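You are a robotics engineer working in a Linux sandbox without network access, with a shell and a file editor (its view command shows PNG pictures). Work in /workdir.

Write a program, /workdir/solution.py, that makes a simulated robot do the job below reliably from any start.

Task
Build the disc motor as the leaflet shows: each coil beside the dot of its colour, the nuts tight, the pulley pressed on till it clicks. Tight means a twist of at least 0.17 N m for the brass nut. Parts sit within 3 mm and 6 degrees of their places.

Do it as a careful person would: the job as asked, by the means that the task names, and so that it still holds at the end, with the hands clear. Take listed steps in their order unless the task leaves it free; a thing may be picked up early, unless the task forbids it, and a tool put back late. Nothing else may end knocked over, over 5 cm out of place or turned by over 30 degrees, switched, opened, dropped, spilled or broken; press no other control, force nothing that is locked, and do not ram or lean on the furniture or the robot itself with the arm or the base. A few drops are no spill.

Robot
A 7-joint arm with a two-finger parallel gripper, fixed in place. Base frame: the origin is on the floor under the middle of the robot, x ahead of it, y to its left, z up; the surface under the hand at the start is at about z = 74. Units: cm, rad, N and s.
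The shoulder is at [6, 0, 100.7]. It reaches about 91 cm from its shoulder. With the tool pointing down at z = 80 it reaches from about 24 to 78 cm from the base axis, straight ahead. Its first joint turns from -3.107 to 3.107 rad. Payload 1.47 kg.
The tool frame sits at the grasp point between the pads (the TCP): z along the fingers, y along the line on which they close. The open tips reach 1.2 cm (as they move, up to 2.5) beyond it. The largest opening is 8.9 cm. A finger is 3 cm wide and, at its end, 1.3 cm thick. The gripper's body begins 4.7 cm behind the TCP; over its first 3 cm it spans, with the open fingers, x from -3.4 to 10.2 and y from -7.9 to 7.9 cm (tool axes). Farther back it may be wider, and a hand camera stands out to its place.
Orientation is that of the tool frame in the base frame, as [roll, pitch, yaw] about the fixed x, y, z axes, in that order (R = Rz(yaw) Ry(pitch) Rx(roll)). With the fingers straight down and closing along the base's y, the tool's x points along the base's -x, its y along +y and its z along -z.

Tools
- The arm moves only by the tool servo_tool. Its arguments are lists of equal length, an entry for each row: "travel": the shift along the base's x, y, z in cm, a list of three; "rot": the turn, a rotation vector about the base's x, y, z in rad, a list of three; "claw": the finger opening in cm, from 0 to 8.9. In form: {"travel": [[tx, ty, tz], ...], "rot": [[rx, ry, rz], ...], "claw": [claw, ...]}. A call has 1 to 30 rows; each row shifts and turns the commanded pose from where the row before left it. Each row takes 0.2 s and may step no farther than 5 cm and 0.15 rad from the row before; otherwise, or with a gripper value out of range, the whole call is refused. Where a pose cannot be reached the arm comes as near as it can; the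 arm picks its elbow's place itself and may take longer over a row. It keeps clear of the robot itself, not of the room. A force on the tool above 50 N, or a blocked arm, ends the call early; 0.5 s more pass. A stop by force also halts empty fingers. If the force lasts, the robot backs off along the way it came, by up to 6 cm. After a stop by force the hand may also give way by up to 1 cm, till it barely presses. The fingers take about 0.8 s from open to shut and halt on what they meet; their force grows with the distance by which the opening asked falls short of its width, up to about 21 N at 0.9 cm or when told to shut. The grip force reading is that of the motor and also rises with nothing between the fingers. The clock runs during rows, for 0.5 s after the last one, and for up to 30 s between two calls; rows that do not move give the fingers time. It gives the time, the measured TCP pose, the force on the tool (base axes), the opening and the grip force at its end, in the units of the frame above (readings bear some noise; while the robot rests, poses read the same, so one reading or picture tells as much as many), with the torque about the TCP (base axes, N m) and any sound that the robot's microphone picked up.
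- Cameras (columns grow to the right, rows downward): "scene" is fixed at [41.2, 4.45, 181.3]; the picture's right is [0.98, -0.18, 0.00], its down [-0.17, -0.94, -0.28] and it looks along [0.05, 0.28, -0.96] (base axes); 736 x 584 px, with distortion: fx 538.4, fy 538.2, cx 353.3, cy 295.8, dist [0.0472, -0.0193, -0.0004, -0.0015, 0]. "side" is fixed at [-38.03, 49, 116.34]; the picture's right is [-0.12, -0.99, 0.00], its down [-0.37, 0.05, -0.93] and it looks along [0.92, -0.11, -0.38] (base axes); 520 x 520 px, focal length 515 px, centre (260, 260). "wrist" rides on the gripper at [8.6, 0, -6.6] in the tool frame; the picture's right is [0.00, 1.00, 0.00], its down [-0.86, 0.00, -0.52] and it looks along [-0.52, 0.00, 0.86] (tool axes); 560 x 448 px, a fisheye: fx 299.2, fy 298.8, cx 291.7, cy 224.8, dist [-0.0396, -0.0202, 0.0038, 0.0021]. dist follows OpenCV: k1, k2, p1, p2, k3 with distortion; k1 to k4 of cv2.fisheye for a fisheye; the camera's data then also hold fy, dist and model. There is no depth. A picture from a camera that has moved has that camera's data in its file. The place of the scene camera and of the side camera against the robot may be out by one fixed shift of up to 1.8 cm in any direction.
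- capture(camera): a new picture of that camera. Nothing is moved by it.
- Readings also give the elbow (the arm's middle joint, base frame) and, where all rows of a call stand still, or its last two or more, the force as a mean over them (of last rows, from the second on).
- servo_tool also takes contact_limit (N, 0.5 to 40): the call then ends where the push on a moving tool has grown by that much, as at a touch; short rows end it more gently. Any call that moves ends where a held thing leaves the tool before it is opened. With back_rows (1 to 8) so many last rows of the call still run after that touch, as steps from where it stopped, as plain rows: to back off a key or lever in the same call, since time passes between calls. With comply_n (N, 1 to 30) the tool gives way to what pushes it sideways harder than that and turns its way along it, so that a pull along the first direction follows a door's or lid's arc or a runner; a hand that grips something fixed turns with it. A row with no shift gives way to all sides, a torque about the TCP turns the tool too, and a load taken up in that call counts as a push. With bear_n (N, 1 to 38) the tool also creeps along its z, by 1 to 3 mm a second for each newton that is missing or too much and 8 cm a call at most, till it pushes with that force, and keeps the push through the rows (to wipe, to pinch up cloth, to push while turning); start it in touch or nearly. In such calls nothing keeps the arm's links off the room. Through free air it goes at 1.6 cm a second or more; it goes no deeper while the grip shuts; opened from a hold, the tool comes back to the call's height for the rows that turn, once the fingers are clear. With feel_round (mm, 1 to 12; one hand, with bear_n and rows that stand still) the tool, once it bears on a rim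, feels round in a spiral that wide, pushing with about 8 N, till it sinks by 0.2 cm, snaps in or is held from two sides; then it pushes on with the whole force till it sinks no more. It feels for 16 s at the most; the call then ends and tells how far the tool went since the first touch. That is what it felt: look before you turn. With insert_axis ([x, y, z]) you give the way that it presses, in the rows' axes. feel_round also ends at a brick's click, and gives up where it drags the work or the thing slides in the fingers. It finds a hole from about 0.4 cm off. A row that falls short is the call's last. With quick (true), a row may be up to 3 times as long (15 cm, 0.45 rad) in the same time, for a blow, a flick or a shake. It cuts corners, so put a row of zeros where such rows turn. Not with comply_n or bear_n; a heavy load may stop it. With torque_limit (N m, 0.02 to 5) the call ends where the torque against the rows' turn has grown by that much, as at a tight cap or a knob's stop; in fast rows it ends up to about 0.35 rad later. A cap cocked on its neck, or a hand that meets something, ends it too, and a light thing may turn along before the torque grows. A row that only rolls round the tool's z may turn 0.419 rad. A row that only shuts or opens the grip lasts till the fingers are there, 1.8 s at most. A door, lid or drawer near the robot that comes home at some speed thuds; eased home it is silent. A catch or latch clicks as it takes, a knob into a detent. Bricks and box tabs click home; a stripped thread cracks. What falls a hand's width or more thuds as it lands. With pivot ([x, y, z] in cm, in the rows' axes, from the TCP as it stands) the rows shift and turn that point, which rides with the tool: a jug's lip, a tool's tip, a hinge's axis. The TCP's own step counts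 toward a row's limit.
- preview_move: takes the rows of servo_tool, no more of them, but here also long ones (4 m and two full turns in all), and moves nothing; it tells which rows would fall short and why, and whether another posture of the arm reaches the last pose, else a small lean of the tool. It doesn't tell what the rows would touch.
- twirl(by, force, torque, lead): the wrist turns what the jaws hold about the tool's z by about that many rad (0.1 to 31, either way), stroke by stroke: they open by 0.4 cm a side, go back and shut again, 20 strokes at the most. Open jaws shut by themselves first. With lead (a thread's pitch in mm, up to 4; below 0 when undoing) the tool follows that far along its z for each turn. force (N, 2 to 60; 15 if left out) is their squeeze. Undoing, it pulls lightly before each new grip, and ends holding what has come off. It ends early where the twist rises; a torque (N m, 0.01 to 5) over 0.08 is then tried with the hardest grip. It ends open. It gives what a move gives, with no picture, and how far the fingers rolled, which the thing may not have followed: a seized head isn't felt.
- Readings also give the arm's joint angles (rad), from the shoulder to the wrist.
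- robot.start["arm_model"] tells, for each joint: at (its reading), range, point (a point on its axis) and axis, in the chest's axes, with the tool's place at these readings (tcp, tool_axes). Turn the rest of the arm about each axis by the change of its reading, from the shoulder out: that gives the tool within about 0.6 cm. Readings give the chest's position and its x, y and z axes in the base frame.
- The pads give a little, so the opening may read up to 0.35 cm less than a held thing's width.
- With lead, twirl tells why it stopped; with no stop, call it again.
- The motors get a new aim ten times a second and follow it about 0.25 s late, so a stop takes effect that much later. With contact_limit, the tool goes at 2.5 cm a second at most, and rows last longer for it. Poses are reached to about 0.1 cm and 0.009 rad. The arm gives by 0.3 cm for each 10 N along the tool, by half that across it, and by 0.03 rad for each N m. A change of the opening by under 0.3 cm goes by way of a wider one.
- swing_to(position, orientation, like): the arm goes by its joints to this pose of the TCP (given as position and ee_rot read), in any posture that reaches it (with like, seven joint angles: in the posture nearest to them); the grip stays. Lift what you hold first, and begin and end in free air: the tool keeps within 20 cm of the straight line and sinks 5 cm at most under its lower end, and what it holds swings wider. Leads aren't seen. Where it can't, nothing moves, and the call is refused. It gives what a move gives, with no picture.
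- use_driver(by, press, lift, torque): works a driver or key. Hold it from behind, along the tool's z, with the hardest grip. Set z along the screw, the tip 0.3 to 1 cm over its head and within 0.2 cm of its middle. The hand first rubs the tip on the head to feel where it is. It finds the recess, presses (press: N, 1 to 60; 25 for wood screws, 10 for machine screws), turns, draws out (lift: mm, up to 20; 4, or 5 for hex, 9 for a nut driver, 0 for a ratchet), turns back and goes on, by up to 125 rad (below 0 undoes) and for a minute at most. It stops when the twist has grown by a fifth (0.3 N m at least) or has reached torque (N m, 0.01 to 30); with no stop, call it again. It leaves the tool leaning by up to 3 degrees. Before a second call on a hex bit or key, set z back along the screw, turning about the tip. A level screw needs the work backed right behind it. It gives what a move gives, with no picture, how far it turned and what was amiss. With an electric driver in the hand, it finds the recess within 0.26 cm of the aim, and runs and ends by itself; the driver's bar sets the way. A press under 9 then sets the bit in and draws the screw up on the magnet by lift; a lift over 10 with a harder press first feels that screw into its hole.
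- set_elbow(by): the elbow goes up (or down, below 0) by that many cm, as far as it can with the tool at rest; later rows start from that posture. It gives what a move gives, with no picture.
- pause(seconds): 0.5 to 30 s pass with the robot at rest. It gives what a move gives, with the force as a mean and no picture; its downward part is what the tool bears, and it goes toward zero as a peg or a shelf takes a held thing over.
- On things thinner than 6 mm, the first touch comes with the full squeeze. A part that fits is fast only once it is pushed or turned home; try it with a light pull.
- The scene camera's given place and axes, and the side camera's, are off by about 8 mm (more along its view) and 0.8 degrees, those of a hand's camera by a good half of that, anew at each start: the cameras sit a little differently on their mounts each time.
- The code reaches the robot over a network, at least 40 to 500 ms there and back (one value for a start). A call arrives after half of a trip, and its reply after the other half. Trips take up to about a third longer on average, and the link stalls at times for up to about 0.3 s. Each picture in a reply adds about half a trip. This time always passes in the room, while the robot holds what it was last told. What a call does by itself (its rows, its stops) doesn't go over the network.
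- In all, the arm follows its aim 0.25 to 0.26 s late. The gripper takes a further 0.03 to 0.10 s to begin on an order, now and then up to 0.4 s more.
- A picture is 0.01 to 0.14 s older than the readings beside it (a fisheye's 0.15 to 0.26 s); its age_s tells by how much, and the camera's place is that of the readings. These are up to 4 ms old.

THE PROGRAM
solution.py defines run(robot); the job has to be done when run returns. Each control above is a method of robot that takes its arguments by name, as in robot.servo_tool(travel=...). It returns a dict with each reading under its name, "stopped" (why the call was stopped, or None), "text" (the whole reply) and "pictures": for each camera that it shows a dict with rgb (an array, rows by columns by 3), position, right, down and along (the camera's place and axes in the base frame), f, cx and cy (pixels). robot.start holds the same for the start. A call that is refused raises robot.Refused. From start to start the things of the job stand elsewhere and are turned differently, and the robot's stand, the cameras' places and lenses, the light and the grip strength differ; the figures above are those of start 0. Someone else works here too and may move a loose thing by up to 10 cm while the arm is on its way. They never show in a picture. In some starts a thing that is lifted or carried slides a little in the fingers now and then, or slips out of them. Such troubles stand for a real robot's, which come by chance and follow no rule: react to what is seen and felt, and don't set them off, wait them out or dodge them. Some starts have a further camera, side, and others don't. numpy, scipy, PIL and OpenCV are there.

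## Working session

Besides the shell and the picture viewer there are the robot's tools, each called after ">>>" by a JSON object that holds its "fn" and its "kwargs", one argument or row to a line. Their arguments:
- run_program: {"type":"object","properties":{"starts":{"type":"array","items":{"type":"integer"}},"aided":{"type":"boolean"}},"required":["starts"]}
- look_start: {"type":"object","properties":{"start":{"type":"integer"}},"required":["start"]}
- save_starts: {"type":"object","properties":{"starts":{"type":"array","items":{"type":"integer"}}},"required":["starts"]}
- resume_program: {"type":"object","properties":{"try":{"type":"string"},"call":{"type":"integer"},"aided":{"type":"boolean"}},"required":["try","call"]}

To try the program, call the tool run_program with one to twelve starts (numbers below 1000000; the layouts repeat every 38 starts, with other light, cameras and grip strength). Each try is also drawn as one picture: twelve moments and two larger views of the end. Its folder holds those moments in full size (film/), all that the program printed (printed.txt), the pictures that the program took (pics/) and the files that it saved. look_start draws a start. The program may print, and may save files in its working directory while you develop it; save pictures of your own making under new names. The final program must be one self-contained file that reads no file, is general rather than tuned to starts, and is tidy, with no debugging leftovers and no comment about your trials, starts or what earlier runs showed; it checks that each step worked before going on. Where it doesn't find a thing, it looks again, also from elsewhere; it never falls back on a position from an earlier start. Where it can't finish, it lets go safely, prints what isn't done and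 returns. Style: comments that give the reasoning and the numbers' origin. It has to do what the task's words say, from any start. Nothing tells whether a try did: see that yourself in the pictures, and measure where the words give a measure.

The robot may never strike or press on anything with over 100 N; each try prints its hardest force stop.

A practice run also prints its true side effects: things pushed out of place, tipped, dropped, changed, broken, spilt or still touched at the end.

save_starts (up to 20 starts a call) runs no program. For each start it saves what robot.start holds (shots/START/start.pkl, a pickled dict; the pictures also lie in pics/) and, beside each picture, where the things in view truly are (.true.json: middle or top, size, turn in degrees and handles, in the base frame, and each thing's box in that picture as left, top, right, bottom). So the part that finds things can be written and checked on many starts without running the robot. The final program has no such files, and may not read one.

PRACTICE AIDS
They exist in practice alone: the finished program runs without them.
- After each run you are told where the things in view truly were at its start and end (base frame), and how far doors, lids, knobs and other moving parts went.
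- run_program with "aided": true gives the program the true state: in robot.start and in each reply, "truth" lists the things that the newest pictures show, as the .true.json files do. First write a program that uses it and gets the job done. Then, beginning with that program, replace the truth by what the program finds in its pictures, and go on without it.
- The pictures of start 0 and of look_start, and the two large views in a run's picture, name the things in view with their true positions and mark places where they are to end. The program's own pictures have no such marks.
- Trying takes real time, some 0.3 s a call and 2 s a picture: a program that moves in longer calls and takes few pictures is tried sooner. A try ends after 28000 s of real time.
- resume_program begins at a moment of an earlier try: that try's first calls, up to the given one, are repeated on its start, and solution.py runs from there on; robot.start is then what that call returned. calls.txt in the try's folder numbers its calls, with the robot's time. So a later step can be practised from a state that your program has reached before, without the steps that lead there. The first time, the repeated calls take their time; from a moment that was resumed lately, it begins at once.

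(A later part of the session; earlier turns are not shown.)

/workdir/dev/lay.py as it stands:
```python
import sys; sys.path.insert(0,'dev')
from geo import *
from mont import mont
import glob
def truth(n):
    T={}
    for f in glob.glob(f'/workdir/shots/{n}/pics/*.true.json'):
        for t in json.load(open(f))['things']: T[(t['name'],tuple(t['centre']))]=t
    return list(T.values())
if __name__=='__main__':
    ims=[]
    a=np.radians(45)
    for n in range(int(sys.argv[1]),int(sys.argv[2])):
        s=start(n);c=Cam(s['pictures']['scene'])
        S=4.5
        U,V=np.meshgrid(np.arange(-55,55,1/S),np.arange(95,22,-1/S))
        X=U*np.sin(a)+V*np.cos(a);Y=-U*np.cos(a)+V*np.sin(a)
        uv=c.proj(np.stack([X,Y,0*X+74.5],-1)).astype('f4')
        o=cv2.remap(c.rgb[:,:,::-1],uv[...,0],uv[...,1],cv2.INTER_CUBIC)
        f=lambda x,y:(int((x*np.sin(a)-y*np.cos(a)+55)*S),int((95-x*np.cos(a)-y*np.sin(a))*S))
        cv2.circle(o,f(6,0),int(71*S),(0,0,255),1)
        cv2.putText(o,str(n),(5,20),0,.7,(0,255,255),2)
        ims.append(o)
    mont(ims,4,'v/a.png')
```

```bash
cd /workdir && sed -n 1,420p src/e_job.py
```

```text
# ---------------------------------------------------------------- the job

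# width: where the part is gripped. tips: height of the finger tips above its foot, which keeps
# them off whatever stands round its seat. span: the stretch of its axis that has this width.
# slack: a lean from which it falls back on its foot, about half of that at which it topples.
Grip = namedtuple('Grip', 'width tips span slack')
GRIPS = {'bearing': Grip(2.8, 0.65, (0.1, 1.1), 0.6), 'coil': Grip(3.2, 1.35, (0.1, 2.3), 0.5),
         'shaft': Grip(1.2, 6.1, (4.5, 7.0), 0), 'rotor': Grip(2.8, 1.0, (1.1, 2.1), 0),
         'sleeve': Grip(1.6, 3.2, (2.8, 4.8), 0), 'plate': Grip(4.0, 0.6, (0.65, 1.25), 0),
         'nut': Grip(2.5, 0.9, (0.9, 1.9), 0.25), 'pulley': Grip(3.4, 0.3, (0.1, 1.5), 0.6)}
# A way to grip a part; plain if the hand is upright on an upright part, as most seats need it.
Plan = namedtuple('Plan', 'merit room aim width opening plain')

ROLLS = np.linspace(-ROLL_LIMIT, ROLL_LIMIT, 39)
STROKE, PITCH, THREAD = 5.4, 0.1, 8.3  # one turn of the wrist; the studs' pitch; where a nut bites


class Seat:
    """A part's place on the stator; entry is the height at which its foot first meets anything."""

    def __init__(self, name, kind, place, height, entry):
        self.name, self.kind, self.place, self.height, self.entry = name, kind, place, height, entry
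        self.colour, self.done = None, False


def leaflet_steps():
    """The seats in the leaflet's order. Heights are above the stator's foot."""
    middle, shaft_top, stud_top = (0, 0), 10.1, 9.0
    return [Seat('lower bearing', 'bearing', middle, DECK, 2.35),
            *[Seat('coil', 'coil', pole, DECK, 4.3) for pole in POLES],
            Seat('shaft', 'shaft', middle, 1.9, 3.0),
            Seat('rotor', 'rotor', middle, 4.55, shaft_top),
            *[Seat('sleeve', 'sleeve', stud, DECK, stud_top) for stud in STUDS],
            Seat('bearing plate', 'plate', middle, 7.0, shaft_top),
            Seat('upper bearing', 'bearing', middle, 7.4, shaft_top),
            *[Seat('nut', 'nut', stud, 7.7, stud_top) for stud in STUDS],
            Seat('pulley', 'pulley', middle, 8.9, shaft_top)]


def aim_with(tool_point, point, yaw, tilt):
    """The aim that brings a point of the hand to a point of the room."""
    return np.array([*(point - hand_pose([0, 0, 0, yaw, tilt])[:3, :3] @ tool_point), yaw, tilt])


def way_to_rest(kind, axis):
    """For a held part with this axis (tool frame): the least lean at which the hand can put it
    down (upright, lying or on its head), and the hand's tilt for that, as mild as may be."""
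    if abs(axis[1]) > 0.7:  # held by its ends
        return TAU / 4, 0.0
    for lean in (0, TAU / 4, -TAU / 4, np.pi):
        exact = wrap(np.arctan2(axis[0], -axis[2]) + lean)
        slack = min(GRIPS[kind].slack, 0.25 if lean else 1)
        tilt = np.clip(np.clip(exact, STEEPEST[0], 0.6), exact - slack, exact + slack)
        if STEEPEST[0] - 0.1 < tilt < STEEPEST[1] + 0.15:
            return abs(lean), tilt


def upright_plans(thing, points, rolls, tilts):
    """Grasps from above. A tilted hand reaches farther, but pinches with its fingers' low corners."""
    width, tips, *_ = GRIPS[thing.kind]
    for tilt, roll in lattice(tilts, rolls):
        yaw, ahead = bearing_of(thing.position) + roll, max(0.4, 1.5 - 2.2 * tilt)
        height = tips if thing.kind == 'plate' else max(0.3, tips - ahead * np.tan(tilt))
        corner = thing.position - ahead * heading(yaw) + height * UP
        aim = aim_with([-1.5, 0, finger_tip(width)], corner, yaw, tilt)
        if reachable(aim) and reachable(raised(aim, 4)):
            for spare in (1.4, 0.7):
                room = clearance(aim, finger_boxes(width + spare) + BODY, points)
                merit = 4 * min(room, 0.4) + min(room, 1.5) + 0.4 * spare - 0.1 * abs(roll)
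                yield Plan(merit - (1.5 + tilt) * (tilt > 0), room, aim, width, width + spare, tilt == 0)


def awkward_plans(thing, points, table):
    """Grasps of a fallen or hemmed-in part. The fingers close level, so they must close across
    its axis, or along it if it lies flat. Grasps that can bring it nearer to upright rank first."""
    shape, axis, bearing = thing.shape, thing.pose[:3, 2], bearing_of(thing.middle)
    width, _, span, _ = GRIPS[thing.kind]
    line = apply(thing.pose, np.outer(np.linspace(*span, 9), UP))
    along = np.arctan2(axis[1], axis[0]) - bearing
    rolls = ROLLS[1::3] if abs(axis[2]) > 0.99 else wrap(along + np.array([0, np.pi]))
    ways = [(roll, width, line) for roll in rolls]
    if abs(axis[2]) < 0.1 and shape.height < 6:
        ends = thing.middle + np.outer(np.linspace(-0.6, 0.6, 9), UP)
        ways += [(wrap(along + side), shape.height, ends) for side in (-TAU / 4, TAU / 4)]
    points, tilts = np.vstack([points, thing.skin]), (*STEEPEST, -0.4, -0.2, 0, 0.25, 0.5, 0.65, 0.82)
    for (roll, width, line), tilt in product(ways, tilts):
        axes, tip = hand_pose([0, 0, 0, bearing + roll, tilt])[:3, :3], finger_tip(width)
        lean, last_tilt = way_to_rest(thing.kind, axis @ axes)
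        progress = lean < lean_of(thing.pose) - 0.7
        last_height = -((thing.skin - line[4]) @ axes @ hand_pose([0, 0, 0, 0, last_tilt])[2, :3]).min()
        for x in np.arange(-1.2, 1.3, 0.2):
            # The fingers' low corners must clear the bench now, and when the part is put down.
            deepest = min((height - 0.12 - 1.55 * abs(np.sin(t)) - x * np.sin(t)) / np.cos(t)
                          for height, t in ((line[4, 2] - table, tilt), (last_height, last_tilt)))
            for depth, spare in product({min(deepest, 1.4), min(deepest, 0.4)}, (1.4, 0.7)):
                held = (line - line[4]) @ axes + [x, 0, tip - depth]
                cover = (np.mean((np.abs(held[:, 0]) < 1.4) & (held[:, 2] < tip - 0.1))
                         * np.linalg.norm(line[8] - line[0]))
                aim = aim_with(held[4], line[4], bearing + roll, tilt)
                if (abs(roll) < ROLL_LIMIT and cover > 0.4 and lowest(aim, BODY) > table + 0.5
                        and reachable(aim) and reachable(raised(aim, 4))):
                    room = clearance(aim, finger_boxes(width + spare) + BODY, points)
                    merit = (10 * min(room, 0.25) + min(room, 0.7) + min(cover, 1.2) + min(1.5 - abs(x), depth, 0.7)
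                             + 2.5 * progress - 0.5 * (width != GRIPS[thing.kind].width)
                             - 0.1 * abs(roll) - 0.7 * max(abs(tilt), abs(last_tilt)) ** 2)
                    yield Plan(merit, room, aim, width, width + spare, False)


class Job:
    def __init__(self, robot):
        self.arm = Arm(robot)
        self.arm.job = self  #DBG
        self.seats = leaflet_steps()
        self.stator = None
        self.fixtures, self.loose = [], []
        # The part in the hand, its pose in the hand's frame and the fingers' gap on it.
        self.held = self.grasp = self.width = None
        self.bench = None  # an outline that is known to lie on the bench
        self.last_seen = self.arm.hand[:3, 3]  # where the hand was when a part went missing
        # The scene camera is pointed at the work, which tells where to look. Its axis is followed
        # down to the bench's given height.
        scene = robot.start['pictures']['scene']
        eye, along = np.array(scene['position']), np.array(scene['along'])
        self.facing = bearing_of(eye + along * (BENCH_HEIGHT - eye[2]) / along[2])

    @property
    def table(self):
        return self.stator.position[2]

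    def seat_position(self, seat, height):
        return apply(self.stator.pose, [*seat.place, height])

    def seated(self, seat):
        return Thing(seat.kind, self.stator.pose @ make_pose([*seat.place, seat.height]), seat.colour)

    def motor(self):
        return [self.stator, *[self.seated(seat) for seat in self.seats if seat.done]]

    def things(self, but=None):
        return [thing for thing in (*self.motor(), *self.fixtures, *self.loose) if thing is not but]

    def obstacles(self, but=None):
        """Points on all that is in the way. The hand comes from above, so overhangs reach down."""
        overhangs = [part.skin - depth * UP for part in self.motor()[1:] if part.shape.radius > 5
                     for depth in (1.5, 3.0)]
        return np.vstack([thing.skin for thing in self.things(but)] + overhangs)

    # ------------------------------------------------------------ moving about

    def travel(self, goal):
        """Up, across and down, as low as what stands on the way allows."""
        arm, points = self.arm, self.obstacles()
        boxes = finger_boxes(max(arm.claw, arm.gap)) + BODY
        if self.held:
            skin = apply(self.grasp, self.held.shape.skin)
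            boxes.append(np.transpose([skin.min(0), skin.max(0)]))

        def clear(aim, margin=1.0):
            return lowest(aim, boxes) > self.table + margin and clearance(aim, boxes, points) > margin

        def crossing(start, end):
            for z in np.arange(min(start[2], end[2], 105), 106, 0.75):
                first, last = (within_reach(raised(aim, max(0, z - aim[2]))) for aim in (start, end))
                if clear(first) and clear(last) and all(map(clear, path(first, last, 1.5))):
                    break
            return first, last

        def go(first, last):
            # The servo cuts corners by what it covers in its 0.25 s lag, so they get a row of rest.
            stopped = arm.rows(path(arm.aim, first, 2.0) + [first] + path(first, last, 3.5))
            self.check_grip()
            if stopped not in (None, 'out of reach'):
                raise Trouble(f'the arm was stopped on its way ({stopped})')

        log('travel', goal)  #DBG
        if self.held and DROPS.get(self.step): self.drop_test(*crossing(arm.aim, goal))  #DBG
        if arm.contorted or folded(arm.aim) or folded(goal):
            # Passing through straight, the servo would turn the wrist over.
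            go(*crossing(arm.aim, squared(arm.aim)))
            arm.swing_over(goal)
            first, last = crossing(squared(goal), goal)
            go(first, last)
        else:
            first, last = crossing(arm.aim, goal)
            go(first, last)
            # On a long way the servo lets the elbow wander; a swing puts the posture right.
            if abs(last[4] * np.sin(last[3] - bearing_of(last))) < 0.1:
                top = last
                while top[2] < 103 and not clear(top, min(0.6 + arm.stray, 4.9)):
                    top = within_reach(raised(top, 0.75))
                if top is not last:
                    arm.move(top)
                arm.try_swing(top)
        stopped = np.abs(goal - arm.aim).max() > 0.1 and arm.move(last, goal, step=1.5)
        self.check_grip()
        if stopped:
            raise Trouble(f'the arm was stopped on its way ({stopped})')

    def drop_test(self, first, last):  #DBG
        arm = self.arm; share = DROPS[self.step].pop(0); way = path(first, last, 3.5); k = max(1, int(round(share * len(way))))  #DBG
        if share < 0: return  #DBG
        arm.rows(path(arm.aim, first, 2.0) + [first] + way[:k]); arm.claw = arm.gap + 1.5  #DBG
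        arm.rows((way[k:k + 2] + [way[min(k + 1, len(way) - 1)]] * 4)[:4]); raise Trouble('TEST DROP')  #DBG

    def withdraw(self):
        """Straight up to above everything, and open."""
        arm = self.arm
        if arm.aim is None:  # the starting posture is not one that aims describe
            arm.note(arm.robot.servo_tool(travel=[[0, 0, max(0, 106 - arm.hand[2, 3]) / 8]] * 8,
                                          rot=[[0, 0, 0]] * 8, claw=[OPEN] * 8))
        else:
            arm.swing_over(arm.aim * [1, 1, 1, 1, 0])
            arm.grip(OPEN)

    # ------------------------------------------------------------ looking over the bench

    def fan(self, shift):
        """Views straight down from two arcs; the fingers hide different strips in each."""
        self.withdraw()
        # Beyond 1.9 rad the arm would meet the robot's own body.
        bearings = np.linspace(*np.clip(self.facing + shift + np.array([-1.3, 1.3]), -1.9, 1.9), 11)
        if bearing_of(self.arm.hand[:3, 3]) > self.facing:
            bearings = bearings[::-1]
        # 0.543 rad is the camera's own slant.
        views = self.arm.look_from([polar_aim(bearing, (60, 38)[i % 2], 103, bearing, 0.543)
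                                    for i, bearing in enumerate(bearings)])
        if len(views) < 3:
            raise Trouble('the arm could not get over the bench')
        return views

    def views_round(self, point):
        """Close views from above and from three sides, well clear of all that is known."""
        views, boxes, points = [], finger_boxes(OPEN) + BODY, self.obstacles()
        self.arm.grip(OPEN)
        for roll, tilt in ((-2.0, 0), (0, 0), (0, 0.5), (2.0, 0)):
            aim = within_reach(aim_with([0, 0, 10.5], point, bearing_of(point) + roll, tilt))
            while clearance(aim, boxes, points) < 4:
                aim = within_reach(raised(aim, 1))
            self.travel(aim)
            views.append(self.arm.look())
        return views

    def first_look(self, views):
        """Find the stator, calibrate the camera on it and read its dots."""
        arm = self.arm
        arm.mat = mat_tint(views)
        for view in views:
            view.set_mat(arm.mat)
        stator = find_stator(views, BENCH_HEIGHT)
        if stator is None or settle(stator, best_views(stator, views, 1), (), 1) < 0.2:
            raise Trouble('the stator was not found')
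        # Different rolls and tilts tell the camera's offsets apart from the stator's place.
        aims = [aim_with([0, 0, 15], stator.position + DECK * UP, bearing_of(stator.position) + roll, tilt)
                for roll, tilt in ((0, 0.6), (1.0, 0.35), (2.2, 0), (0, 0), (-1.0, 0.35), (-2.2, 0))]
        aims = [within_reach(raised(aim, max(0, stator.position[2] + 17 - aim[2]))) for aim in aims]
        arm.swing(overhead(aims[0]))
        close = arm.look_from(aims)
        mount = calibrate(stator, close + best_views(stator, views, 3))
        log('mount', (np.linalg.inv(MOUNT) @ mount)[:3, 3], stator.position, np.degrees(yaw_of(stator.pose)), [round(scores(stator, [v])[0], 2) for v in close])  #DBG
        if len(close) < 4 or min(scores(stator, [view])[0] for view in close) < CONVINCING['stator']:
            raise Trouble('the views of the stator disagree')
        for view in views:
            view.set_mount(mount)
        for seat, dot in zip([seat for seat in self.seats if seat.kind == 'coil'], DOTS):
            points = patch(stator, dot, 0.25, DECK)
            seat.colour = max(COLOURS, key=lambda colour: tone_share(colour, close, points).mean())
        if any(sum(seat.colour == colour for seat in self.seats) != 2 for colour in COLOURS):
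            raise Trouble('the dots could not be read')
        arm.mount, self.stator = mount, stator

    def follow_stator(self, views):
        """Find the stator again, which may have been pushed by up to 12 cm and turned."""
        if settle(self.stator, best_views(self.stator, views), self.motor()[1:], 0.6) > CONVINCING['stator']:
            return
        showing = best_views(self.stator, views, 3)
        guesses = [Thing('stator', nudged(self.stator.pose, [0, 0, 0, 0, 0, turn]))
                   for turn in np.linspace(-0.9, 0.9, 31)]
        self.stator = max(guesses, key=lambda guess: slide(guess, showing, (), 12, 0.4))
        if settle(self.stator, best_views(self.stator, views), (), 0.6) < 0.15:
            raise Trouble('the stator was not found')

    def survey(self, attempt):
        """List the parts that are still to be fitted. Later attempts look from other places."""
        views = self.fan((0, 0.13, -0.13, 0.3, -0.3)[attempt % 5])
        if self.stator is None:
            self.first_look(views)
        else:
            self.follow_stator(views)
        centre = polar_aim(self.facing, 45, self.table, 0, 0)[:3]
        for kind in ('leaflet', 'rack'):
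            if all(thing.kind != kind for thing in self.fixtures):
                self.fixtures += find(kind, None, views, centre, 80, 1, [self.stator])
        self.loose = [thing for thing in self.loose if still_there(thing, views, self.things(thing))]
        newcomers = []
        for (kind, colour), count in sorted(self.missing().items(), key=lambda item: list(FACES).index(item[0][0])):
            newcomers += find(kind, colour, views, centre, 80, count, self.things() + newcomers)
        for t in self.fixtures + self.loose + newcomers: log('  ', t.kind, t.colour or '', t.position, t.score, 'new' * (t in newcomers))  #DBG
        # From afar a fallen part can pass for a standing one, so doubtful ones get a closer look.
        self.loose += newcomers
        for thing in newcomers:
            if self.bench is not None or thing.score < 1.2 * CONVINCING[thing.kind]:
                self.loose.remove(thing)
                self.examine(thing.kind, thing.colour, thing.middle)
        if self.bench is None:
            self.bench = cv2.convexHull(np.float32([t.position[:2] for t in (self.stator, *self.loose)]))
        for kind, colour in self.missing().elements():
            self.hunt(kind, colour, views, centre, 2 + attempt)

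    def missing(self):
        return (Counter((seat.kind, seat.colour) for seat in self.seats if not seat.done)
                - Counter((thing.kind, thing.colour) for thing in self.loose))

    def on_bench(self, spot, margin):
        return cv2.pointPolygonTest(self.bench, spot[:2].tolist(), True) > -margin

    def examine(self, kind, colour, centre):
        """Look closely for a part near centre, however it lies, and list it if it is there."""
        views, others = self.views_round(centre), self.things()
        # It may have rolled some way off, but a like tone counts the less the farther off it is.
        places, strength = tone_in_space(kind, colour, views, [*centre[:2], self.table], 7, others)
        best = (strength - 0.06 * np.linalg.norm(places - centre, axis=-1)).argmax()
        log('recentre', strength.flat[best], places.reshape(-1, 3)[best] - centre)  #DBG
        if strength.flat[best] < 0.02:
            return None
        thing = locate(kind, colour, places.reshape(-1, 3)[best], views, others, self.table)
        twin = any(np.linalg.norm(thing.middle - other.middle) < 1
                   for other in others if other.kind == kind or other in self.loose)
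        log('EXAMINED', kind, thing.score, contrast(thing, views), 'twin' * twin, thing.middle, 'lean', np.degrees(lean_of(thing.pose)))  #DBG
        # Edges and colour must both speak for it; on the steel of the motor, steel has no contrast.
        if twin or thing.score + max(contrast(thing, views), 0.6 * thing.score) < 0.8 or thing.score < 0.22:
            return None
        self.loose.append(thing)
        return thing

    def hunt(self, kind, colour, views, centre, count):
        """A part that isn't standing on the bench has fallen over, or onto the motor."""
        spots = [(strength - 0.008 * np.hypot(*(spot - self.last_seen)[:2]), spot)
                 for strength, spot in spots_on_bench(kind, colour, views, centre, self.things(), 40)
                 if self.on_bench(spot, 15) and range_of(spot) < 90]
        spots = sorted(spots, key=lambda pair: -pair[0])[:count]
        log('HUNT', kind, colour, [(round(float(s), 2), p) for s, p in spots])  #DBG
        if spots and spots[0][0] > 0.1 and self.examine(kind, colour, spots.pop(0)[1]):
            return
        views = self.views_round(self.stator.position + 4 * UP)
        spots = peaks(*tone_in_space(kind, colour, views, self.stator.position, 13, self.things()), 2, count) + spots
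        log('HUNT motor', [(round(float(s), 2), p) for s, p in spots])  #DBG
        for _, spot in sorted(spots, key=lambda pair: -pair[0]):
            if self.examine(kind, colour, spot):
                return

    def check_stator(self, view):
        before = self.stator.pose
        others = [*self.things(), *([self.held] if self.held else [])]
        score = fit(self.stator, [view], others, LEVEL_AND_YAW)
        if score < CONVINCING['stator']:
            score = settle(self.stator, [view], others, 1.5)
        log('stator', score, self.stator.position - before[:3, 3], np.degrees(wrap(yaw_of(self.stator.pose) - yaw_of(before))))  #DBG
        if score < 0.2:
            self.stator.pose = before
            raise Trouble('the stator is not where it was')

    # ------------------------------------------------------------ picking up and setting down

    def plan_grasp(self, thing, rolls=ROLLS):
        points = self.obstacles(thing)
        points = points[np.hypot(*(points - thing.middle).T[:2]) < 35]
        plans = list(upright_plans(thing, points, rolls, (0, 0.2, 0.35, 0.5, 0.65, 0.8))) if thing.upright else []
        plan = max(plans, key=lambda plan: plan.merit, default=None)
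        if not thing.upright or (plan and plan.room < 0.1):
            plans = list(awkward_plans(thing, points, self.table))
            if thing.kind in TWO_ENDED and lean_of(thing.pose) > 0.8:
                # Either end may become the foot; the hand's side of the part then decides.
                plans += awkward_plans(thing.flipped(), points, self.table)
            other = max(plans, key=lambda plan: plan.merit, default=None)
            if plan is None or (other and other.room > plan.room + 0.1):
                plan = other
        log('plan', thing.kind, plan and [np.round(x, 2) for x in plan[:5]])  #DBG
        return plan

    def pick(self, thing, plan):
        """Grip the thing and measure how it sits in the hand."""
        arm = self.arm
        log('PICK', thing.kind, thing.colour, thing.position)  #DBG
        if plan is None:
            raise Trouble(f'the {thing.kind} is out of reach')
        rise = thing.skin[:, 2].max() - lowest(plan.aim, finger_boxes(plan.width))
        arm.claw = max(plan.opening, min(arm.claw, plan.opening + 1))
        self.travel(within_reach(raised(plan.aim, rise + 1.8)))
        arm.grip(plan.opening)
        # The thing may have been moved while the arm was on its way, so the last look is from close by.
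        seen, views, others = Thing(thing.kind, thing.pose), [arm.look()], self.things(thing)
        score = settle(seen, views, others, 0.8)
        log('hover', thing.kind, score, scores(thing, views, others)[0], seen.position - thing.position)  #DBG
        if score < CONVINCING[thing.kind] * (1 if thing.upright else 0.6):
            self.loose.remove(thing)
            raise Trouble(f'the {thing.kind} is not where it was')
        aim = plan.aim
        # A fallen part was measured from four sides, which one view outweighs only by a clear gain.
        if thing.upright or score > scores(thing, views, others)[0] + 0.12:
            aim, thing.pose = aim + [*seen.position - thing.position, 0, 0], seen.pose
        if arm.move(raised(aim, rise + 0.8), aim, step=0.45, contact_limit=5) and arm.aim[2] > aim[2] + 0.25:
            self.loose.remove(thing)
            raise Trouble(f'the fingers met something on the way down to the {thing.kind}')
        arm.grip(0)
        self.loose.remove(thing)
        if abs(arm.gap - plan.width) > 0.35:
            arm.grip(plan.opening)
            raise Trouble(f'the fingers missed the {thing.kind}')
        view = arm.look()
        # The fingers have pushed it into their middle.
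        closing = view.hand[:3, 1]
        thing.pose = make_pose(closing * (closing @ (view.hand[:3, 3] - thing.middle))) @ thing.pose
        before = thing.position.copy()  #DBG
        if thing.upright:
            score = settle(thing, [view], self.things(), 0.3)
        self.held, self.grasp, self.width = thing, np.linalg.inv(view.hand) @ thing.pose, arm.gap
        log('gripped', score, thing.position - before, 'in hand', self.grasp[:3, 3])  #DBG
        if not thing.upright:
```

```bash
cd /workdir && sed -n 420,810p src/e_job.py; cat src/f_test.py; cat dev/mktest.py dev/build.sh dev/ed.py
```

```text
        if not thing.upright:
            self.check_held(view)
        if thing.kind in TWO_ENDED and way_to_rest(thing.kind, -self.grasp[:3, 2])[0] < self.rest[0]:
            self.grasp = Thing(thing.kind, self.grasp).flipped().pose

    @property
    def rest(self):
        return way_to_rest(self.held.kind, self.grasp[:3, 2])

    def check_grip(self):
        if self.held and self.arm.gap < self.width - 0.6:
            kind, self.held = self.held.kind, None
            raise Trouble(f'the {kind} slipped out of the fingers')

    def check_held(self, view):
        """Measure how the part sits now: it can slide along the pads and pitch between them."""
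        self.check_grip()
        thing, (across, closing, along) = self.held, view.hand[:3, :3].T
        thing.pose, others = view.hand @ self.grasp, self.things()
        known = scores(thing, [view], others)[0]
        steps = lattice(np.linspace(-0.8, 0.8, 17), np.linspace(-0.8, 0.8, 17))
        shifts, pads = steps @ [across, along], apply(view.hand, [0, 0, finger_tip(self.width) - 0.5])
        tries = [(0, Thing(thing.kind, thing.pose))]
        for pitch in np.linspace(-0.3, 0.3, 13):
            guess = Thing(thing.kind, make_pose(pads, pitch * closing) @ make_pose(-pads) @ thing.pose)
            result = scores(guess, [view], others, shifts, coarse=True) - 0.05 * np.hypot(*steps.T)
            guess.pose[:3, 3] += shifts[result.argmax()]
            tries.append((result.max() - 0.1 * abs(pitch), guess))
        freedoms = [[*0.1 * across, 0, 0, 0], [*0.1 * along, 0, 0, 0], [*0.03 * closing, 0, 0, 0],
                    [0, 0, 0, *0.05 * closing], [0, 0, 0, *0.05 * (thing.kind == 'plate') * UP]]
        guesses = [tries[0][1], max(tries, key=lambda pair: pair[0])[1]]
        near, far = (fit(guess, [view], others, freedoms) for guess in guesses)
        best = guesses[int(far > near + 0.05)]
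        grasp = np.linalg.inv(view.hand) @ best.pose; log('held', thing.kind, known, near, far, grasp[:3, 3] - self.grasp[:3, 3], np.degrees(Rotation.from_matrix(grasp[:3, :3] @ self.grasp[:3, :3].T).as_rotvec()))  #DBG
        # One view tells distance less well than the bench did, so only a clear gain counts.
        if scores(best, [view], others)[0] > known + 0.12:
            thing.pose, self.grasp = best.pose, np.linalg.inv(view.hand) @ best.pose

    def aim_for(self, position, yaw):
        """The aim at which the held part rests on a surface at position, upright if it can."""
        held, tilt = Thing(self.held.kind, self.grasp), self.rest[1]
        height = -((held.skin - held.middle) @ hand_pose([0, 0, 0, 0, tilt])[2, :3]).min()
        return aim_with(held.middle, position + height * UP, yaw, tilt)

    def release(self, spare):
        """Open a little, and rise until the tips are above the part."""
        arm, thing = self.arm, self.held
        thing.pose, self.held = arm.hand @ self.grasp, None
        arm.grip(self.width + spare)
        rise = thing.skin[:, 2].max() + 2.0 - lowest(arm.aim, finger_boxes(arm.gap))
        arm.move(raised(arm.aim, rise), step=1.0)

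    def plan_drop(self, position, yaws):
        """Of these yaws, the one that leaves the most room when the fingers open, and that room."""
        arm, points, boxes = self.arm, self.obstacles(), finger_boxes(self.width + 0.7) + BODY
        plans = []
        for yaw in yaws:
            aim = self.aim_for(position, yaw)
            if reachable(aim) and reachable(raised(aim, 8)):
                room = clearance(aim, boxes, points)
                turn = abs(yaw - bearing_of(position) - arm.aim[3] + bearing_of(arm.aim))
                plans.append((min(room, 1.0) - 0.03 * turn, yaw, room))
        log('plan_drop', np.array(max(plans, default=[0])))  #DBG
        return max(plans)[1:] if plans else (yaws[len(yaws) // 2], -1)

    def free_spot(self, keep_off):
        """A place nearby, in easy reach, with room to put the held part down and grip it anew."""
        (lean, tilt), boxes = self.rest, finger_boxes(5) + BODY
        points = np.vstack([self.obstacles(), *keep_off])
        spots = [polar_aim(self.facing + bearing, distance, self.table, 0, 0)[:3]
                 for bearing, distance in lattice(np.arange(-1.3, 1.1, 0.04), range(40, 65, 2))]
        spots = np.array([spot for spot in spots if self.on_bench(spot, 1)])
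        rooms = cKDTree(points[:, :2]).query(spots[:, :2])[0] - self.held.shape.radius

        def merit(spot, room):
            # A part that has to lie first needs room for the steep grasp that rights it.
            aims = [np.array([*spot + 2.5 * UP, bearing_of(spot), t]) for t in (tilt, *STEEPEST * bool(lean))]
            hand = min(clearance(aim, boxes, points) if reachable(aim) and reachable(raised(aim, 8)) else -3
                       for aim in aims)
            return min(room, 6) + 3 * min(room, hand, 1.2) - 0.1 * np.linalg.norm(spot - self.arm.aim[:3])

        return max(zip(spots, rooms), key=lambda pair: merit(*pair))[0]

    def set_down(self, keep_off=()):
        """Put the held part on the bench. If it has to lie, it is pointed at the shoulder, which
        suits the steep grasp that rights it."""
        arm, thing, spot = self.arm, self.held, self.free_spot(keep_off)
        log('SET DOWN', thing.kind, spot, self.rest)  #DBG
        by_its_ends, (lean, tilt) = abs(self.grasp[1, 2]) > 0.7, self.rest
        rolls = [-TAU / 4, TAU / 4] if by_its_ends else [0] if lean or abs(tilt) > 0.3 else ROLLS
        yaw, _ = self.plan_drop(spot, bearing_of(spot) + np.array(rolls))
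        self.travel(self.aim_for(spot + 1.5 * UP, yaw))
        self.check_held(arm.look())
        arm.move(self.aim_for(spot + 0.7 * UP, yaw), self.aim_for(spot - 0.5 * UP, yaw), step=0.2, contact_limit=3)
        self.check_grip()
        self.release(1.0)
        if lean_of(thing.pose) < 0.1:
            thing.pose = make_pose([*thing.position[:2], self.table], yaw_of(thing.pose) * UP)
            self.loose.append(thing)
            return thing
        arm.move(within_reach(raised(arm.aim, 4)))
        thing = self.examine(thing.kind, thing.colour, thing.middle)
        if thing is None:
            raise Trouble('the part did not stay where it was put')
        return thing

    def hook_nearer(self, plate):
        """Draw in a plate whose boss is out of reach, with the shut tips in its nearest window."""
        arm, tip = self.arm, [-1.5, 0, finger_tip(0)]
        yaw, tilt = bearing_of(plate.position), 0.85

        def at_window(rise):
            window = min(apply(plate.pose, [(*p, 0) for p in WINDOWS]), key=range_of)
            return aim_with(tip, window + rise * UP, yaw, tilt)

        arm.claw = 0
        self.travel(within_reach(at_window(2.5)))
        if settle(plate, [arm.look()], self.things(), 0.8) < CONVINCING['plate']:
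            raise Trouble('the plate is not where it was')
        arm.move(at_window(1.0), at_window(-0.2), step=0.2, contact_limit=3)
        pull = range_of(plate.position) - 80
        arm.move(polar_aim(bearing_of(arm.aim), range_of(arm.aim) - pull, *arm.aim[2:]), step=0.5)
        arm.move(raised(arm.aim, 5))
        plate.pose = make_pose(-(pull - 0.8) * heading(yaw)) @ plate.pose
        view = arm.look()
        spin(plate, [view], self.things(), np.linspace(-0.5, 0.5, 11))
        if settle(plate, [view], self.things(), 2) < CONVINCING['plate']:
            raise Trouble('the plate did not follow the fingers')

    # ------------------------------------------------------------ the stator

    def farthest_stud(self, shift=0):
        return max(range_of(stud + shift) for stud in apply(self.stator.pose, [(*p, 0) for p in STUDS]))

    def bring_stator_within_reach(self):
        """Nuts need the hand upright over each stud. If one is too far, slide the stator nearer."""
        for _ in range(3):
            if self.farthest_stud() < 69.5:  # the upright hand reaches 70 cm where sleeves enter
                return
            start = self.stator.position.copy()
            shifts = [next((d * way for d in np.arange(1, 20, 0.5) if self.farthest_stud(d * way) < 68), 20 * way)
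                      for way in map(heading, bearing_of(start) + np.pi + np.linspace(-0.8, 0.8, 9))]

            def room(shift, thing):
                track = np.linspace(start, start + shift, 9)[1:, :2]
                return cKDTree(thing.skin[:, :2]).query(track)[0].min() - self.stator.shape.radius

            def bother(shift):
                crowding = [max(2 - room(shift, t), 0) * (1 if t in self.loose else 3) for t in self.things(self.stator)]
                return sum(crowding) + 0.3 * np.linalg.norm(shift)

            shift = min(shifts, key=bother)
            log('PULL', shift, [(t.kind, round(room(shift, t), 1)) for t in self.things(self.stator) if room(shift, t) < 4])  #DBG
            for thing in [thing for thing in self.loose if room(shift, thing) < 1.0]:
                self.pick(thing, self.plan_grasp(thing))
                self.set_down([self.stator.skin + shift])
            self.pull_stator(shift)

    def pull_stator(self, shift):
        """Pulled by its leading pole, the stator follows without turning much."""
        def pole_aim():
            pole = max(apply(self.stator.pose, [(*p, 2.6) for p in POLES]), key=lambda p: p @ shift)
            across = np.arctan2(*(pole - self.stator.position)[1::-1]) + TAU / 4
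            yaw = bearing_of(pole) + wrap(across - bearing_of(pole), np.pi)
            return aim_with([0, 0, finger_tip(1.4)], pole, yaw, 0)

        arm = self.arm
        arm.claw = 2.8
        self.travel(raised(pole_aim(), 4))
        self.check_stator(arm.look())
        if arm.move(raised(pole_aim(), 2.5), pole_aim(), step=0.45, contact_limit=5):
            raise Trouble('the fingers met something on the way down to the pole')
        arm.grip(0)
        start = arm.hand[:3, 3] * [1, 1, 0]
        arm.move(arm.aim + [*shift, 0, 0], step=0.6)
        end = arm.hand[:3, 3] * [1, 1, 0]
        arm.grip(2.8)
        arm.move(raised(arm.aim, 9))
        view = arm.look()
        # The pole has come along with the hand; the stator may have swung round it.
        guesses = [Thing('stator', make_pose(end, turn * UP) @ make_pose(-start) @ self.stator.pose)
                   for turn in np.linspace(-0.8, 0.8, 55)]
        self.stator = max(guesses, key=lambda guess: slide(guess, [view], (), 0.6, 0.2))
        self.check_stator(view)

    # ------------------------------------------------------------ fitting parts

    def yaws_for(self, seat):
        bearing = bearing_of(self.seat_position(seat, 0))
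        if seat.kind == 'nut':  # wound up, ready for the first stroke
            return np.array([bearing + STROKE / 2])
        if seat.kind == 'plate':  # one of the three ways in which its holes meet the studs
            twist = yaw_of(hand_pose(self.arm.aim) @ self.grasp) - self.arm.aim[3]
            rolls = wrap(yaw_of(self.stator.pose) - twist + np.arange(3) * TAU / 3 - bearing)
            return bearing + rolls[np.abs(rolls) < ROLL_LIMIT - 0.1]
        return bearing + ROLLS

    def take(self, thing, seat):
        """Get the part into the hand in a grasp that suits its seat, by way of the bench if need be."""
        for _ in range(6):
            plan = self.plan_grasp(thing)
            if plan is None and thing.kind == 'plate' and thing.upright:
                self.hook_nearer(thing)
                plan = self.plan_grasp(thing)
            self.pick(thing, plan)
            if plan.plain:
                return
            # Tall parts leave room for a tilted hand at their seats, and stand poorly on the bench.
            if seat.kind in ('shaft', 'sleeve') and self.rest[0] == 0:
                if self.plan_drop(self.seat_position(seat, seat.height), self.yaws_for(seat))[1] > 0.3:
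                    return
            thing = self.set_down()
        raise Trouble(f'the {seat.name} could not be set upright')

    def above_seat(self, height):
        """How far the held part's foot stands above this height on the stator."""
        self.check_grip()
        return (self.arm.hand @ self.grasp)[2, 3] - self.table - height

    def insert(self, seat):
        """Lower the held part into its seat. If it lands on a rim, feel round for the hole."""
        arm, height = self.arm, THREAD if seat.kind == 'nut' else seat.height
        # The fingers land on the plate's boss 0.3 cm before the upper bearing is home.
        slack = 0.55 if seat.name == 'upper bearing' else 0.25
        # Parts slide home with less than 8 N; the pulley's catch takes about 10 N.
        force, beyond = {'nut': (4, 0.45), 'pulley': (14, 0.9)}.get(seat.kind, (8, 0.45))
        yaw, _ = self.plan_drop(self.seat_position(seat, height), self.yaws_for(seat))

        def at(level):
            return self.aim_for(self.seat_position(seat, level), yaw)

        self.travel(at(seat.entry + 1.2))
        for _ in range(2):
            # Part and stator are measured in the same picture, so the camera's errors cancel.
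            view = arm.look()
            self.check_held(view)
            self.check_stator(view)
            yaw = min(self.yaws_for(seat), key=lambda y: abs(y - yaw)) if seat.kind == 'plate' else yaw
            arm.move(at(seat.entry + 0.3), at(height - beyond), step=0.3, contact_limit=force)
            log('lowered', self.above_seat(height))  #DBG
            if self.above_seat(height) > slack and 'snap' not in arm.sounds:
                arm.rows([arm.aim] * 2, bear_n=10, feel_round=4, insert_axis=[0, 0, -1])
                arm.catch_up(yaw)
                log('felt', self.above_seat(height))  #DBG
            if self.above_seat(height) < slack or 'snap' in arm.sounds:
                return
            if arm.move(raised(arm.aim, -self.above_seat(seat.entry + 1.2)), step=0.45, contact_limit=8):
                self.release(0.7)  # it is stuck, and more pull would lift the stator
                break
        raise Trouble(f'the {seat.name} did not go home')

    def screw_on(self):
        """Spin the nut down in long strokes of the wrist, then let twirl tighten it."""
        arm, start = self.arm, self.arm.aim.copy()
        for stroke in range(14):  # the 6 mm of thread take 7 strokes
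            if stroke:
                arm.grip(self.width + 0.9)
                arm.rows(list(np.linspace(arm.aim, [*arm.aim[:3], *start[3:]], 14)[1:]))
                arm.grip(0)
                if abs(arm.gap - self.width) > 0.3:
                    break
            low = raised(arm.aim, -PITCH * STROKE / TAU)
            if arm.rows([low, *np.linspace(low, low - [0, 0, 0, STROKE, 0], 14)[1:]], torque_limit=0.1):
                # 0.24 N m leaves a margin over the 0.17 asked for.
                reply = arm.note(arm.robot.twirl(by=1.5, lead=10 * PITCH, torque=0.24))
                arm.catch_up()
                if 'torque asked' in (reply['stopped'] or ''):
                    return
        self.release(0.9)
        raise Trouble('the nut did not get tight')

    def press(self, seat, gap, force):
        """Push the seated part home with the finger tips; tells how far it then stands proud."""
        arm, top = self.arm, seat.height + SHAPES[seat.kind].height

        def at(level):
            return aim_with([0, 0, finger_tip(gap)], self.seat_position(seat, level), arm.aim[3], 0)

        arm.claw = max(arm.claw, 2.5)
        self.travel(at(seat.entry + 2.5))
        arm.grip(gap)
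        arm.move(at(top + 0.8), at(top - 0.3 - 0.03 * force), step=0.2, contact_limit=force)
        proud = arm.hand[2, 3] - finger_tip(gap) - self.table - top
        log('pressed', proud)  #DBG
        arm.move(at(seat.entry + 2.5), step=1.0)
        arm.grip(4.5)
        return proud

    def sits_in(self, thing, seat):
        """Whether a part that slipped or was let go is in this seat already, a nut on its thread."""
        offset = thing.position - self.seat_position(seat, seat.height)
        slack = {'nut': THREAD - seat.height, 'pulley': 0.5}.get(seat.kind, 0)
        return lean_of(thing.pose) < 0.1 and np.hypot(*offset[:2]) < 0.3 and offset[2] < slack + 0.2

    def verify(self, seat):
        """The part's edges must show where the leaflet has it."""
        view = self.arm.look()
        self.check_stator(view)
        part = self.seated(seat)
        score = fit(part, [view], self.things(), np.diag([0.05, 0.05, 0.1, 0.01, 0.01, 0.01]))
        offset = part.position - self.seated(seat).position
        log('VERIFY', seat.name, scores(self.seated(seat), [view], self.things())[0], score, offset, np.degrees(part.pose[:2, 2]))  #DBG
        if score < 0.3 or np.linalg.norm(offset) > 0.45:
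            raise Trouble(f'the {seat.name} does not show in its place')

    def parts_for(self, seat):
        parts = [thing for thing in self.loose if (thing.kind, thing.colour) == (seat.kind, seat.colour)]
        if not parts:
            raise Trouble(f'no {seat.kind} was found')
        return parts

    def fit_part(self, seat):
        log('SEAT', seat.name, seat.colour)  #DBG
        self.step = self.seats.index(seat)  #DBG
        # What lies on or by the motor goes first, as it may be in the way of the others.
        thing = min(self.parts_for(seat), key=lambda thing: np.linalg.norm(thing.position - self.stator.position))
        if not self.sits_in(thing, seat):
            self.take(thing, seat)
            self.insert(seat)
        elif seat.kind == 'nut':
            thing.pose = make_pose(thing.position)
            self.pick(thing, self.plan_grasp(thing, [STROKE / 2]))
        else:
            self.loose.remove(thing)
            self.travel(np.array([*self.seat_position(seat, 14), bearing_of(thing.position), 0]))
        if seat.kind == 'nut':
            self.screw_on()
        if self.held:
            self.release(1.3 if seat.kind == 'nut' else 0.7)
        # 1.7 cm leaves the shaft free between the fingers.
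        if seat.name == 'upper bearing' and self.press(seat, 1.7, 5) > 0.25:
            raise Trouble('the upper bearing stands proud')
        if seat.kind == 'pulley' and 'snap' not in self.arm.sounds:
            self.press(seat, 0, 20)
            if 'snap' not in self.arm.sounds:
                raise Trouble('the pulley did not click')
        self.verify(seat)
        seat.done, self.arm.sounds = True, ''

    def let_go(self):
        """Put down what the hand still holds after trouble."""
        if self.held and self.arm.gap < self.width - 0.6:
            self.held = None
        if self.held:
            self.set_down()

    def build(self):
        """Work through the leaflet. After trouble, put down what is held and look everything over."""
        troubles, surveyed = 0, False
        for seat in self.seats:
            while not seat.done:
                try:
                    if not surveyed:
                        self.let_go()
                        self.survey(troubles)
                        surveyed = bool(self.parts_for(seat))
                    if seat is self.seats[0]:
                        self.bring_stator_within_reach()
                    self.fit_part(seat)
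                    troubles = 0
                except (Trouble, self.arm.robot.Refused) as trouble:
                    print(f'{seat.name}: {str(trouble)[:70]}')
                    log('TROUBLE', trouble, 'at', self.arm.reply['clock'])  #DBG
                    if surveyed:
                        self.last_seen = self.arm.hand[:3, 3]
                    troubles, surveyed = troubles + 1, False
                    if troubles > 5:
                        return


DROPS = {}  #DBG
def run(robot):
    global LOG, DUMP; LOG = open('log.txt', 'w'); DUMP = open('looks.pkl', 'wb'); t0 = time.time()  #DBG
    job = Job(robot)
    job.step = -1; test_setup(job)  #DBG
    job.build()
    try:
        job.let_go()
    except (Trouble, robot.Refused) as trouble:
        print(f'Putting down: {trouble}')
    job.withdraw()
    job.arm.look(); log('real', time.time() - t0)  #DBG
    left = [seat.name for seat in job.seats if not seat.done]
    print('Not done: ' + ', '.join(left) if left else 'The motor is built.')
def test_setup(job):  #DBG
    for key, drops in {(11.9, 25.3, 176.1): {14: [0.3], 16: [1]}, (59.4, 30.1, 179.7): {9: [0.4], 13: [1]}, (72.2, 35.5, 176.6): {0: [1], 15: [0.5]}, (17.0, 12.7, 182.1): {7: [0.3], 17: [1]}, (62.5, -8.3, 179.9): {3: [1], 10: [1]}}.items():  #DBG
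        if np.abs(np.array(job.arm.robot.start['pictures']['scene']['position']) - key).max() < 0.11: DROPS.update(drops)  #DBG
    log('DROPS', DROPS)  #DBG
"""dev/mktest.py "{start: {step: [shares]}}" writes src/f_test.py with the drops to inject at these starts"""
import sys,pickle
plan=eval(sys.argv[1]) if len(sys.argv)>1 else {}
keys={tuple(pickle.load(open(f'/workdir/shots/{s}/start.pkl','rb'))['pictures']['scene']['position']):d for s,d in plan.items()}
keys={tuple(round(float(x),1) for x in k):d for k,d in keys.items()}
open('/workdir/src/f_test.py','w').write(f"""def test_setup(job):  #DBG
    for key, drops in {keys!r}.items():  #DBG
        if np.abs(np.array(job.arm.robot.start['pictures']['scene']['position']) - key).max() < 0.11: DROPS.update(drops)  #DBG
    log('DROPS', DROPS)  #DBG
""")
# dev/build.sh [final]: joins src/*.py into solution.py; "final" strips the #DBG lines
cd /workdir; if [ "$1" = final ]; then cat src/*.py | grep -v '#DBG' > solution.py; else cat src/*.py > solution.py; fi; python3 -c "import solution"
def sub(p,a,b,n=1):
    s=open(p).read();assert s.count(a)>=1,(p,a[:60]);open(p,'w').write(s.replace(a,b) if n==0 else s.replace(a,b,n))
def between(p,a,b,new):
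    s=open(p).read();i=s.index(a);j=s.index(b,i);open(p,'w').write(s[:i]+new+s[j:])
H='/workdir/src/a_head.py';S='/workdir/src/b_shapes.py';C='/workdir/src/c_vision.py';V='/workdir/src/c_vision2.py';A='/workdir/src/d_arm.py';J='/workdir/src/e_job.py'
```

```bash
cd /workdir && cat dev/data.py dev/t18.py dev/t7.py dev/cases.py dev/sh.sh
```

```text
import sys,glob,pickle,json,time
sys.path.insert(0,'/workdir/dev')
for f in sorted(glob.glob('/workdir/src/*.py')): exec(compile(open(f).read(),f,'exec'))
from mont import mont
from lay import truth
np.set_printoptions(precision=3,suppress=True,linewidth=200)
KIND={'stator plate':'stator','ball bearing':'bearing','motor shaft':'shaft','rotor disc':'rotor','spacer sleeve':'sleeve','bearing plate':'plate','brass nut':'nut'}
def kind(n): return 'coil' if 'coil' in n else 'pulley' if 'pulley' in n else KIND.get(n,n)
def load9(s,run='009'):
    D=pickle.load(open(f'/workdir/runs/{run}_start{s}/shots.pkl','rb'));F=sorted(glob.glob(f'/workdir/runs/{run}_start{s}/pics/*_wrist.png'))[1:]
    b=[]
    for d in D:
        p=d['pic'];Rt=np.array([p['right'],p['down'],p['along']]).T@MOUNT[:3,:3].T;d['t2']=np.array(p['position'])-Rt@MOUNT[:3,3];b.append(d['t2']-d['tcp'])
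    b=np.mean(b,0);V=[]
    for d,f in zip(D,F):
        p=dict(d['pic'],rgb=cv2.imread(f)[:,:,::-1]);v=View(p,d['t2']-b,d['gap'],MOUNT);v.tag=d['tag'];v.raw=p['rgb'];V.append(v)
    return V
def true_things(s):
    return [Thing(kind(t['name']),make_pose([*t['centre'][:2],t['foot_top_z'][0]],[0,0,np.radians(t['yaw'])]),t['name'].split()[0]) for t in truth(s) if kind(t['name']) in SHAPES]
def draw(v,things,others=(),box=None,S=2,gain=1,mask=True):
    im=np.clip(v.raw[:,:,::-1]*float(gain),0,255).astype('u1');im=cv2.resize(im,None,fx=S,fy=S,interpolation=cv2.INTER_CUBIC)
    if mask:
        cs,_=cv2.findContours(cv2.resize(v.free.astype('u1'),None,fx=S,fy=S,interpolation=0),cv2.RETR_LIST,cv2.CHAIN_APPROX_SIMPLE);cv2.drawContours(im,cs,-1,(255,0,255),1)
    for t in things:
        P,N=v.edges(t,others)
        for u in (v.project(apply(t.pose,P))+.5)*S-.5: cv2.circle(im,(int(u[0]*16),int(u[1]*16)),12,(0,255,0),-1,cv2.LINE_AA,4)
    if box is not None:
        c=v.project(apply(things[0].pose,[0,0,things[0].shape.height/2]))*S
        im=cv2.getRectSubPix(im,(int(box*S),int(box*S)),(float(round(c[0])),float(round(c[1]))))
    return im
def calibrated(s):
    V=load9(s);m,p=pickle.load(open('/workdir/dev/cal9.pkl','rb'))[s]
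    for v in V: v.set_mount(m)
    T=true_things(s)
    for t in T:
        if t.kind=='stator': t.pose=p
        else: t.pose[2,3]+=p[2,3]-74
        if t.kind=='plate':
            vs=[v for v in V if v.tag=='bearing plate'];p0=t.pose.copy();best=[]
            for a in (0,60):
                t.pose=nudged(p0,np.array([0,0,0,0,0,np.radians(a)]));best.append((slide(t,vs,(),3,.2),a,t.pose))
            t.pose=max(best,key=lambda b:b[0])[2];fit(t,vs,(),LEVEL_AND_YAW)
    return V,T
def closest(V,t,n=1): return sorted([v for v in V if sample(v.free,v.project(t.position[None]+[0,0,1]))[0]>.9],key=lambda v:np.linalg.norm(v.eye-t.position)*(1+np.linalg.norm(v.project(t.position)-[290,224])/400))[:n]
def looks(run):
    """list of look records of a debug run, with .view built lazily"""
    D=[];f=open(f'/workdir/runs/{run}/looks.pkl','rb')
    while True:
        try: D.append(pickle.load(f))
        except Exception: break
    F=sorted(glob.glob(f'/workdir/runs/{run}/pics/*_wrist.png'),key=lambda p:int(p.split('/')[-1].split('_')[0]))[1:]
    for d,fn in zip(D,F): d['file']=fn
    return [None]+D
def vw(d,mount=None,mat=None):
    rgb=cv2.imread(d['file'])[:,:,::-1];v=View(dict(d['pic'],rgb=rgb),d['tcp'],d['gap'],d['mount'] if mount is None else mount);v.raw=rgb
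    mat=d['mat'] if mat is None else mat
    if mat is not None: v.set_mat(mat)
    v.things=[Thing(k,p,c) for k,p,c in d['things']]
    v.held=d['held'] and Thing(d['held'][0],v.hand@d['held'][1],d['held'][2])
    return v
def crop(v,p,box=60,S=4):
    c=v.project(np.asarray(p,float))*S
    return cv2.getRectSubPix(cv2.resize(v.raw[:,:,::-1].copy(),None,fx=S,fy=S,interpolation=cv2.INTER_CUBIC),(box*S,box*S),(float(round(c[0])),float(round(c[1]))))
from cases import *
def fans(L):
    out=[];cur=[]
    for i,d in enumerate(L[1:],1):
        if abs(d['tcp'][2]-103)<.3 and d['gap']>8.5 and d['pic']['along'][2]<-.99: cur.append(i)
        elif cur: out.append(cur);cur=[]
    return out+[cur]*bool(cur)
if __name__=='__main__':
  ims=[]
  for run,kind,col,true in [('016_start16','bearing',None,(42.9,20.1,76.4)),('016_start17','shaft',None,(50.8,29.5,76.6)),('016_start20','shaft',None,(42.9,-.4,80))]:
    L=looks(run);F=fans(L);last=L[F[-1][-1]] if F[-1] else None
    m=L[20]['mount'];mat=L[20]['mat'];ref=[vw(L[n],m,mat) for n in F[0]]
    f=[f for f in F[1:] if len(f)>8 and min(np.linalg.norm(L[f[0]]['tcp']-r.hand[:3,3]) for r in ref)<.5][-1]
    V=[vw(L[n]) for n in f];th=V[0].things
    for v in V:
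        r=min(ref,key=lambda r:np.linalg.norm(r.eye-v.eye));v.set_news(r)
    centre=np.array([*np.mean([v.eye[:2] for v in V],0),th[0].position[2]])
    t0=time.time();print(run,true,[(round(float(s),2),p.round(1)) for s,p in spots_on_bench(kind,col,V,centre,th,5)],time.time()-t0)
    print('  motor',[(round(float(s),2),p.round(1)) for s,p in peaks(*tone_in_space(kind,col,V,th[0].position,13,th),2,4)])
    v=min(V,key=lambda v:np.linalg.norm(v.eye-true));p=v.project(np.array(true))
    for im in (v.raw[:,:,::-1].copy(),cv2.cvtColor((v.news*255).astype('u1'),8),cv2.cvtColor((traces(kind,col,v,th)*255).astype('u1'),8)): ims.append(cv2.resize(cv2.getRectSubPix(im,(400,300),(float(p[0]),float(p[1]))),None,fx=1.1,fy=1.1))
  mont(ims,3,'/workdir/v/a.png')
from cases import *
import data
out=[]
data.log=lambda *a: out.append(a)
ims=[]
for run in sys.argv[1:]:
    L=looks(run);C=cases(run);seen=[]
    for i,(kind,c,ls) in enumerate(C):
        if any(k==kind and np.linalg.norm(c-d)<1 for k,d in seen): continue
        seen.append((kind,c))
        V=[vw(L[n]) for n in ls];th=V[0].things
        col=None
        if kind=='coil': col=max(COLOURS,key=lambda k:tone_share(k,V,c+lattice(*[np.linspace(-1.5,1.5,7)]*3)).mean())
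        job=Job.__new__(Job);job.views_round=lambda c:V;job.things=lambda:th;job.stator=th[0];job.loose=[t for t in th[1:] if t.kind not in ('rack','leaflet')];out.clear()
        t0=time.time();t=job.examine(kind,col,c);e=out[-1]
        if len(out)>1 and (t or e[2]+e[3]>.6): print(run[-2:],i,kind,'OK' if t else '--',f'{time.time()-t0:.0f}s str={out[0][1]:.2f} s={e[2]:.2f} c={e[3]:.2f}',e[4],(e[5]-c).round(1),int(e[7]),flush=True)
        if t: im=draw(V[2],[t],box=110,S=1.2,mask=False);cv2.putText(im,f'{run[-2:]} {i} {kind}',(2,12),0,.45,(0,255,255));ims.append(im)
mont(ims,10,f'/workdir/v/{sys.argv[1]}.png')
from data import *
import re
def cases(run):
    """(kind, centre, look numbers) of every locate call"""
    out=[];last=[]
    for l in open(f'/workdir/runs/{run}/log.txt'):
        if l.startswith('look '): last.append(int(l.split()[1]))
        if l.startswith('locate '):
            out.append((l.split()[1],np.array(re.search(r'\[([^\]]*)\]',l).group(1).split(),float),last[-4:]))
    return out
# dev/sh.sh run from to : log lines, shortened
sed -n "$2,$3p" runs/$1/log.txt | sed -E 's/ e \[[^]]*\] \[[^]]*\]//; s/array\(|\)//g; s/  */ /g; s/([0-9]\.[0-9]{2})[0-9]+/\1/g; s/\[ /[/g' | cut -c1-${4:-135}
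```

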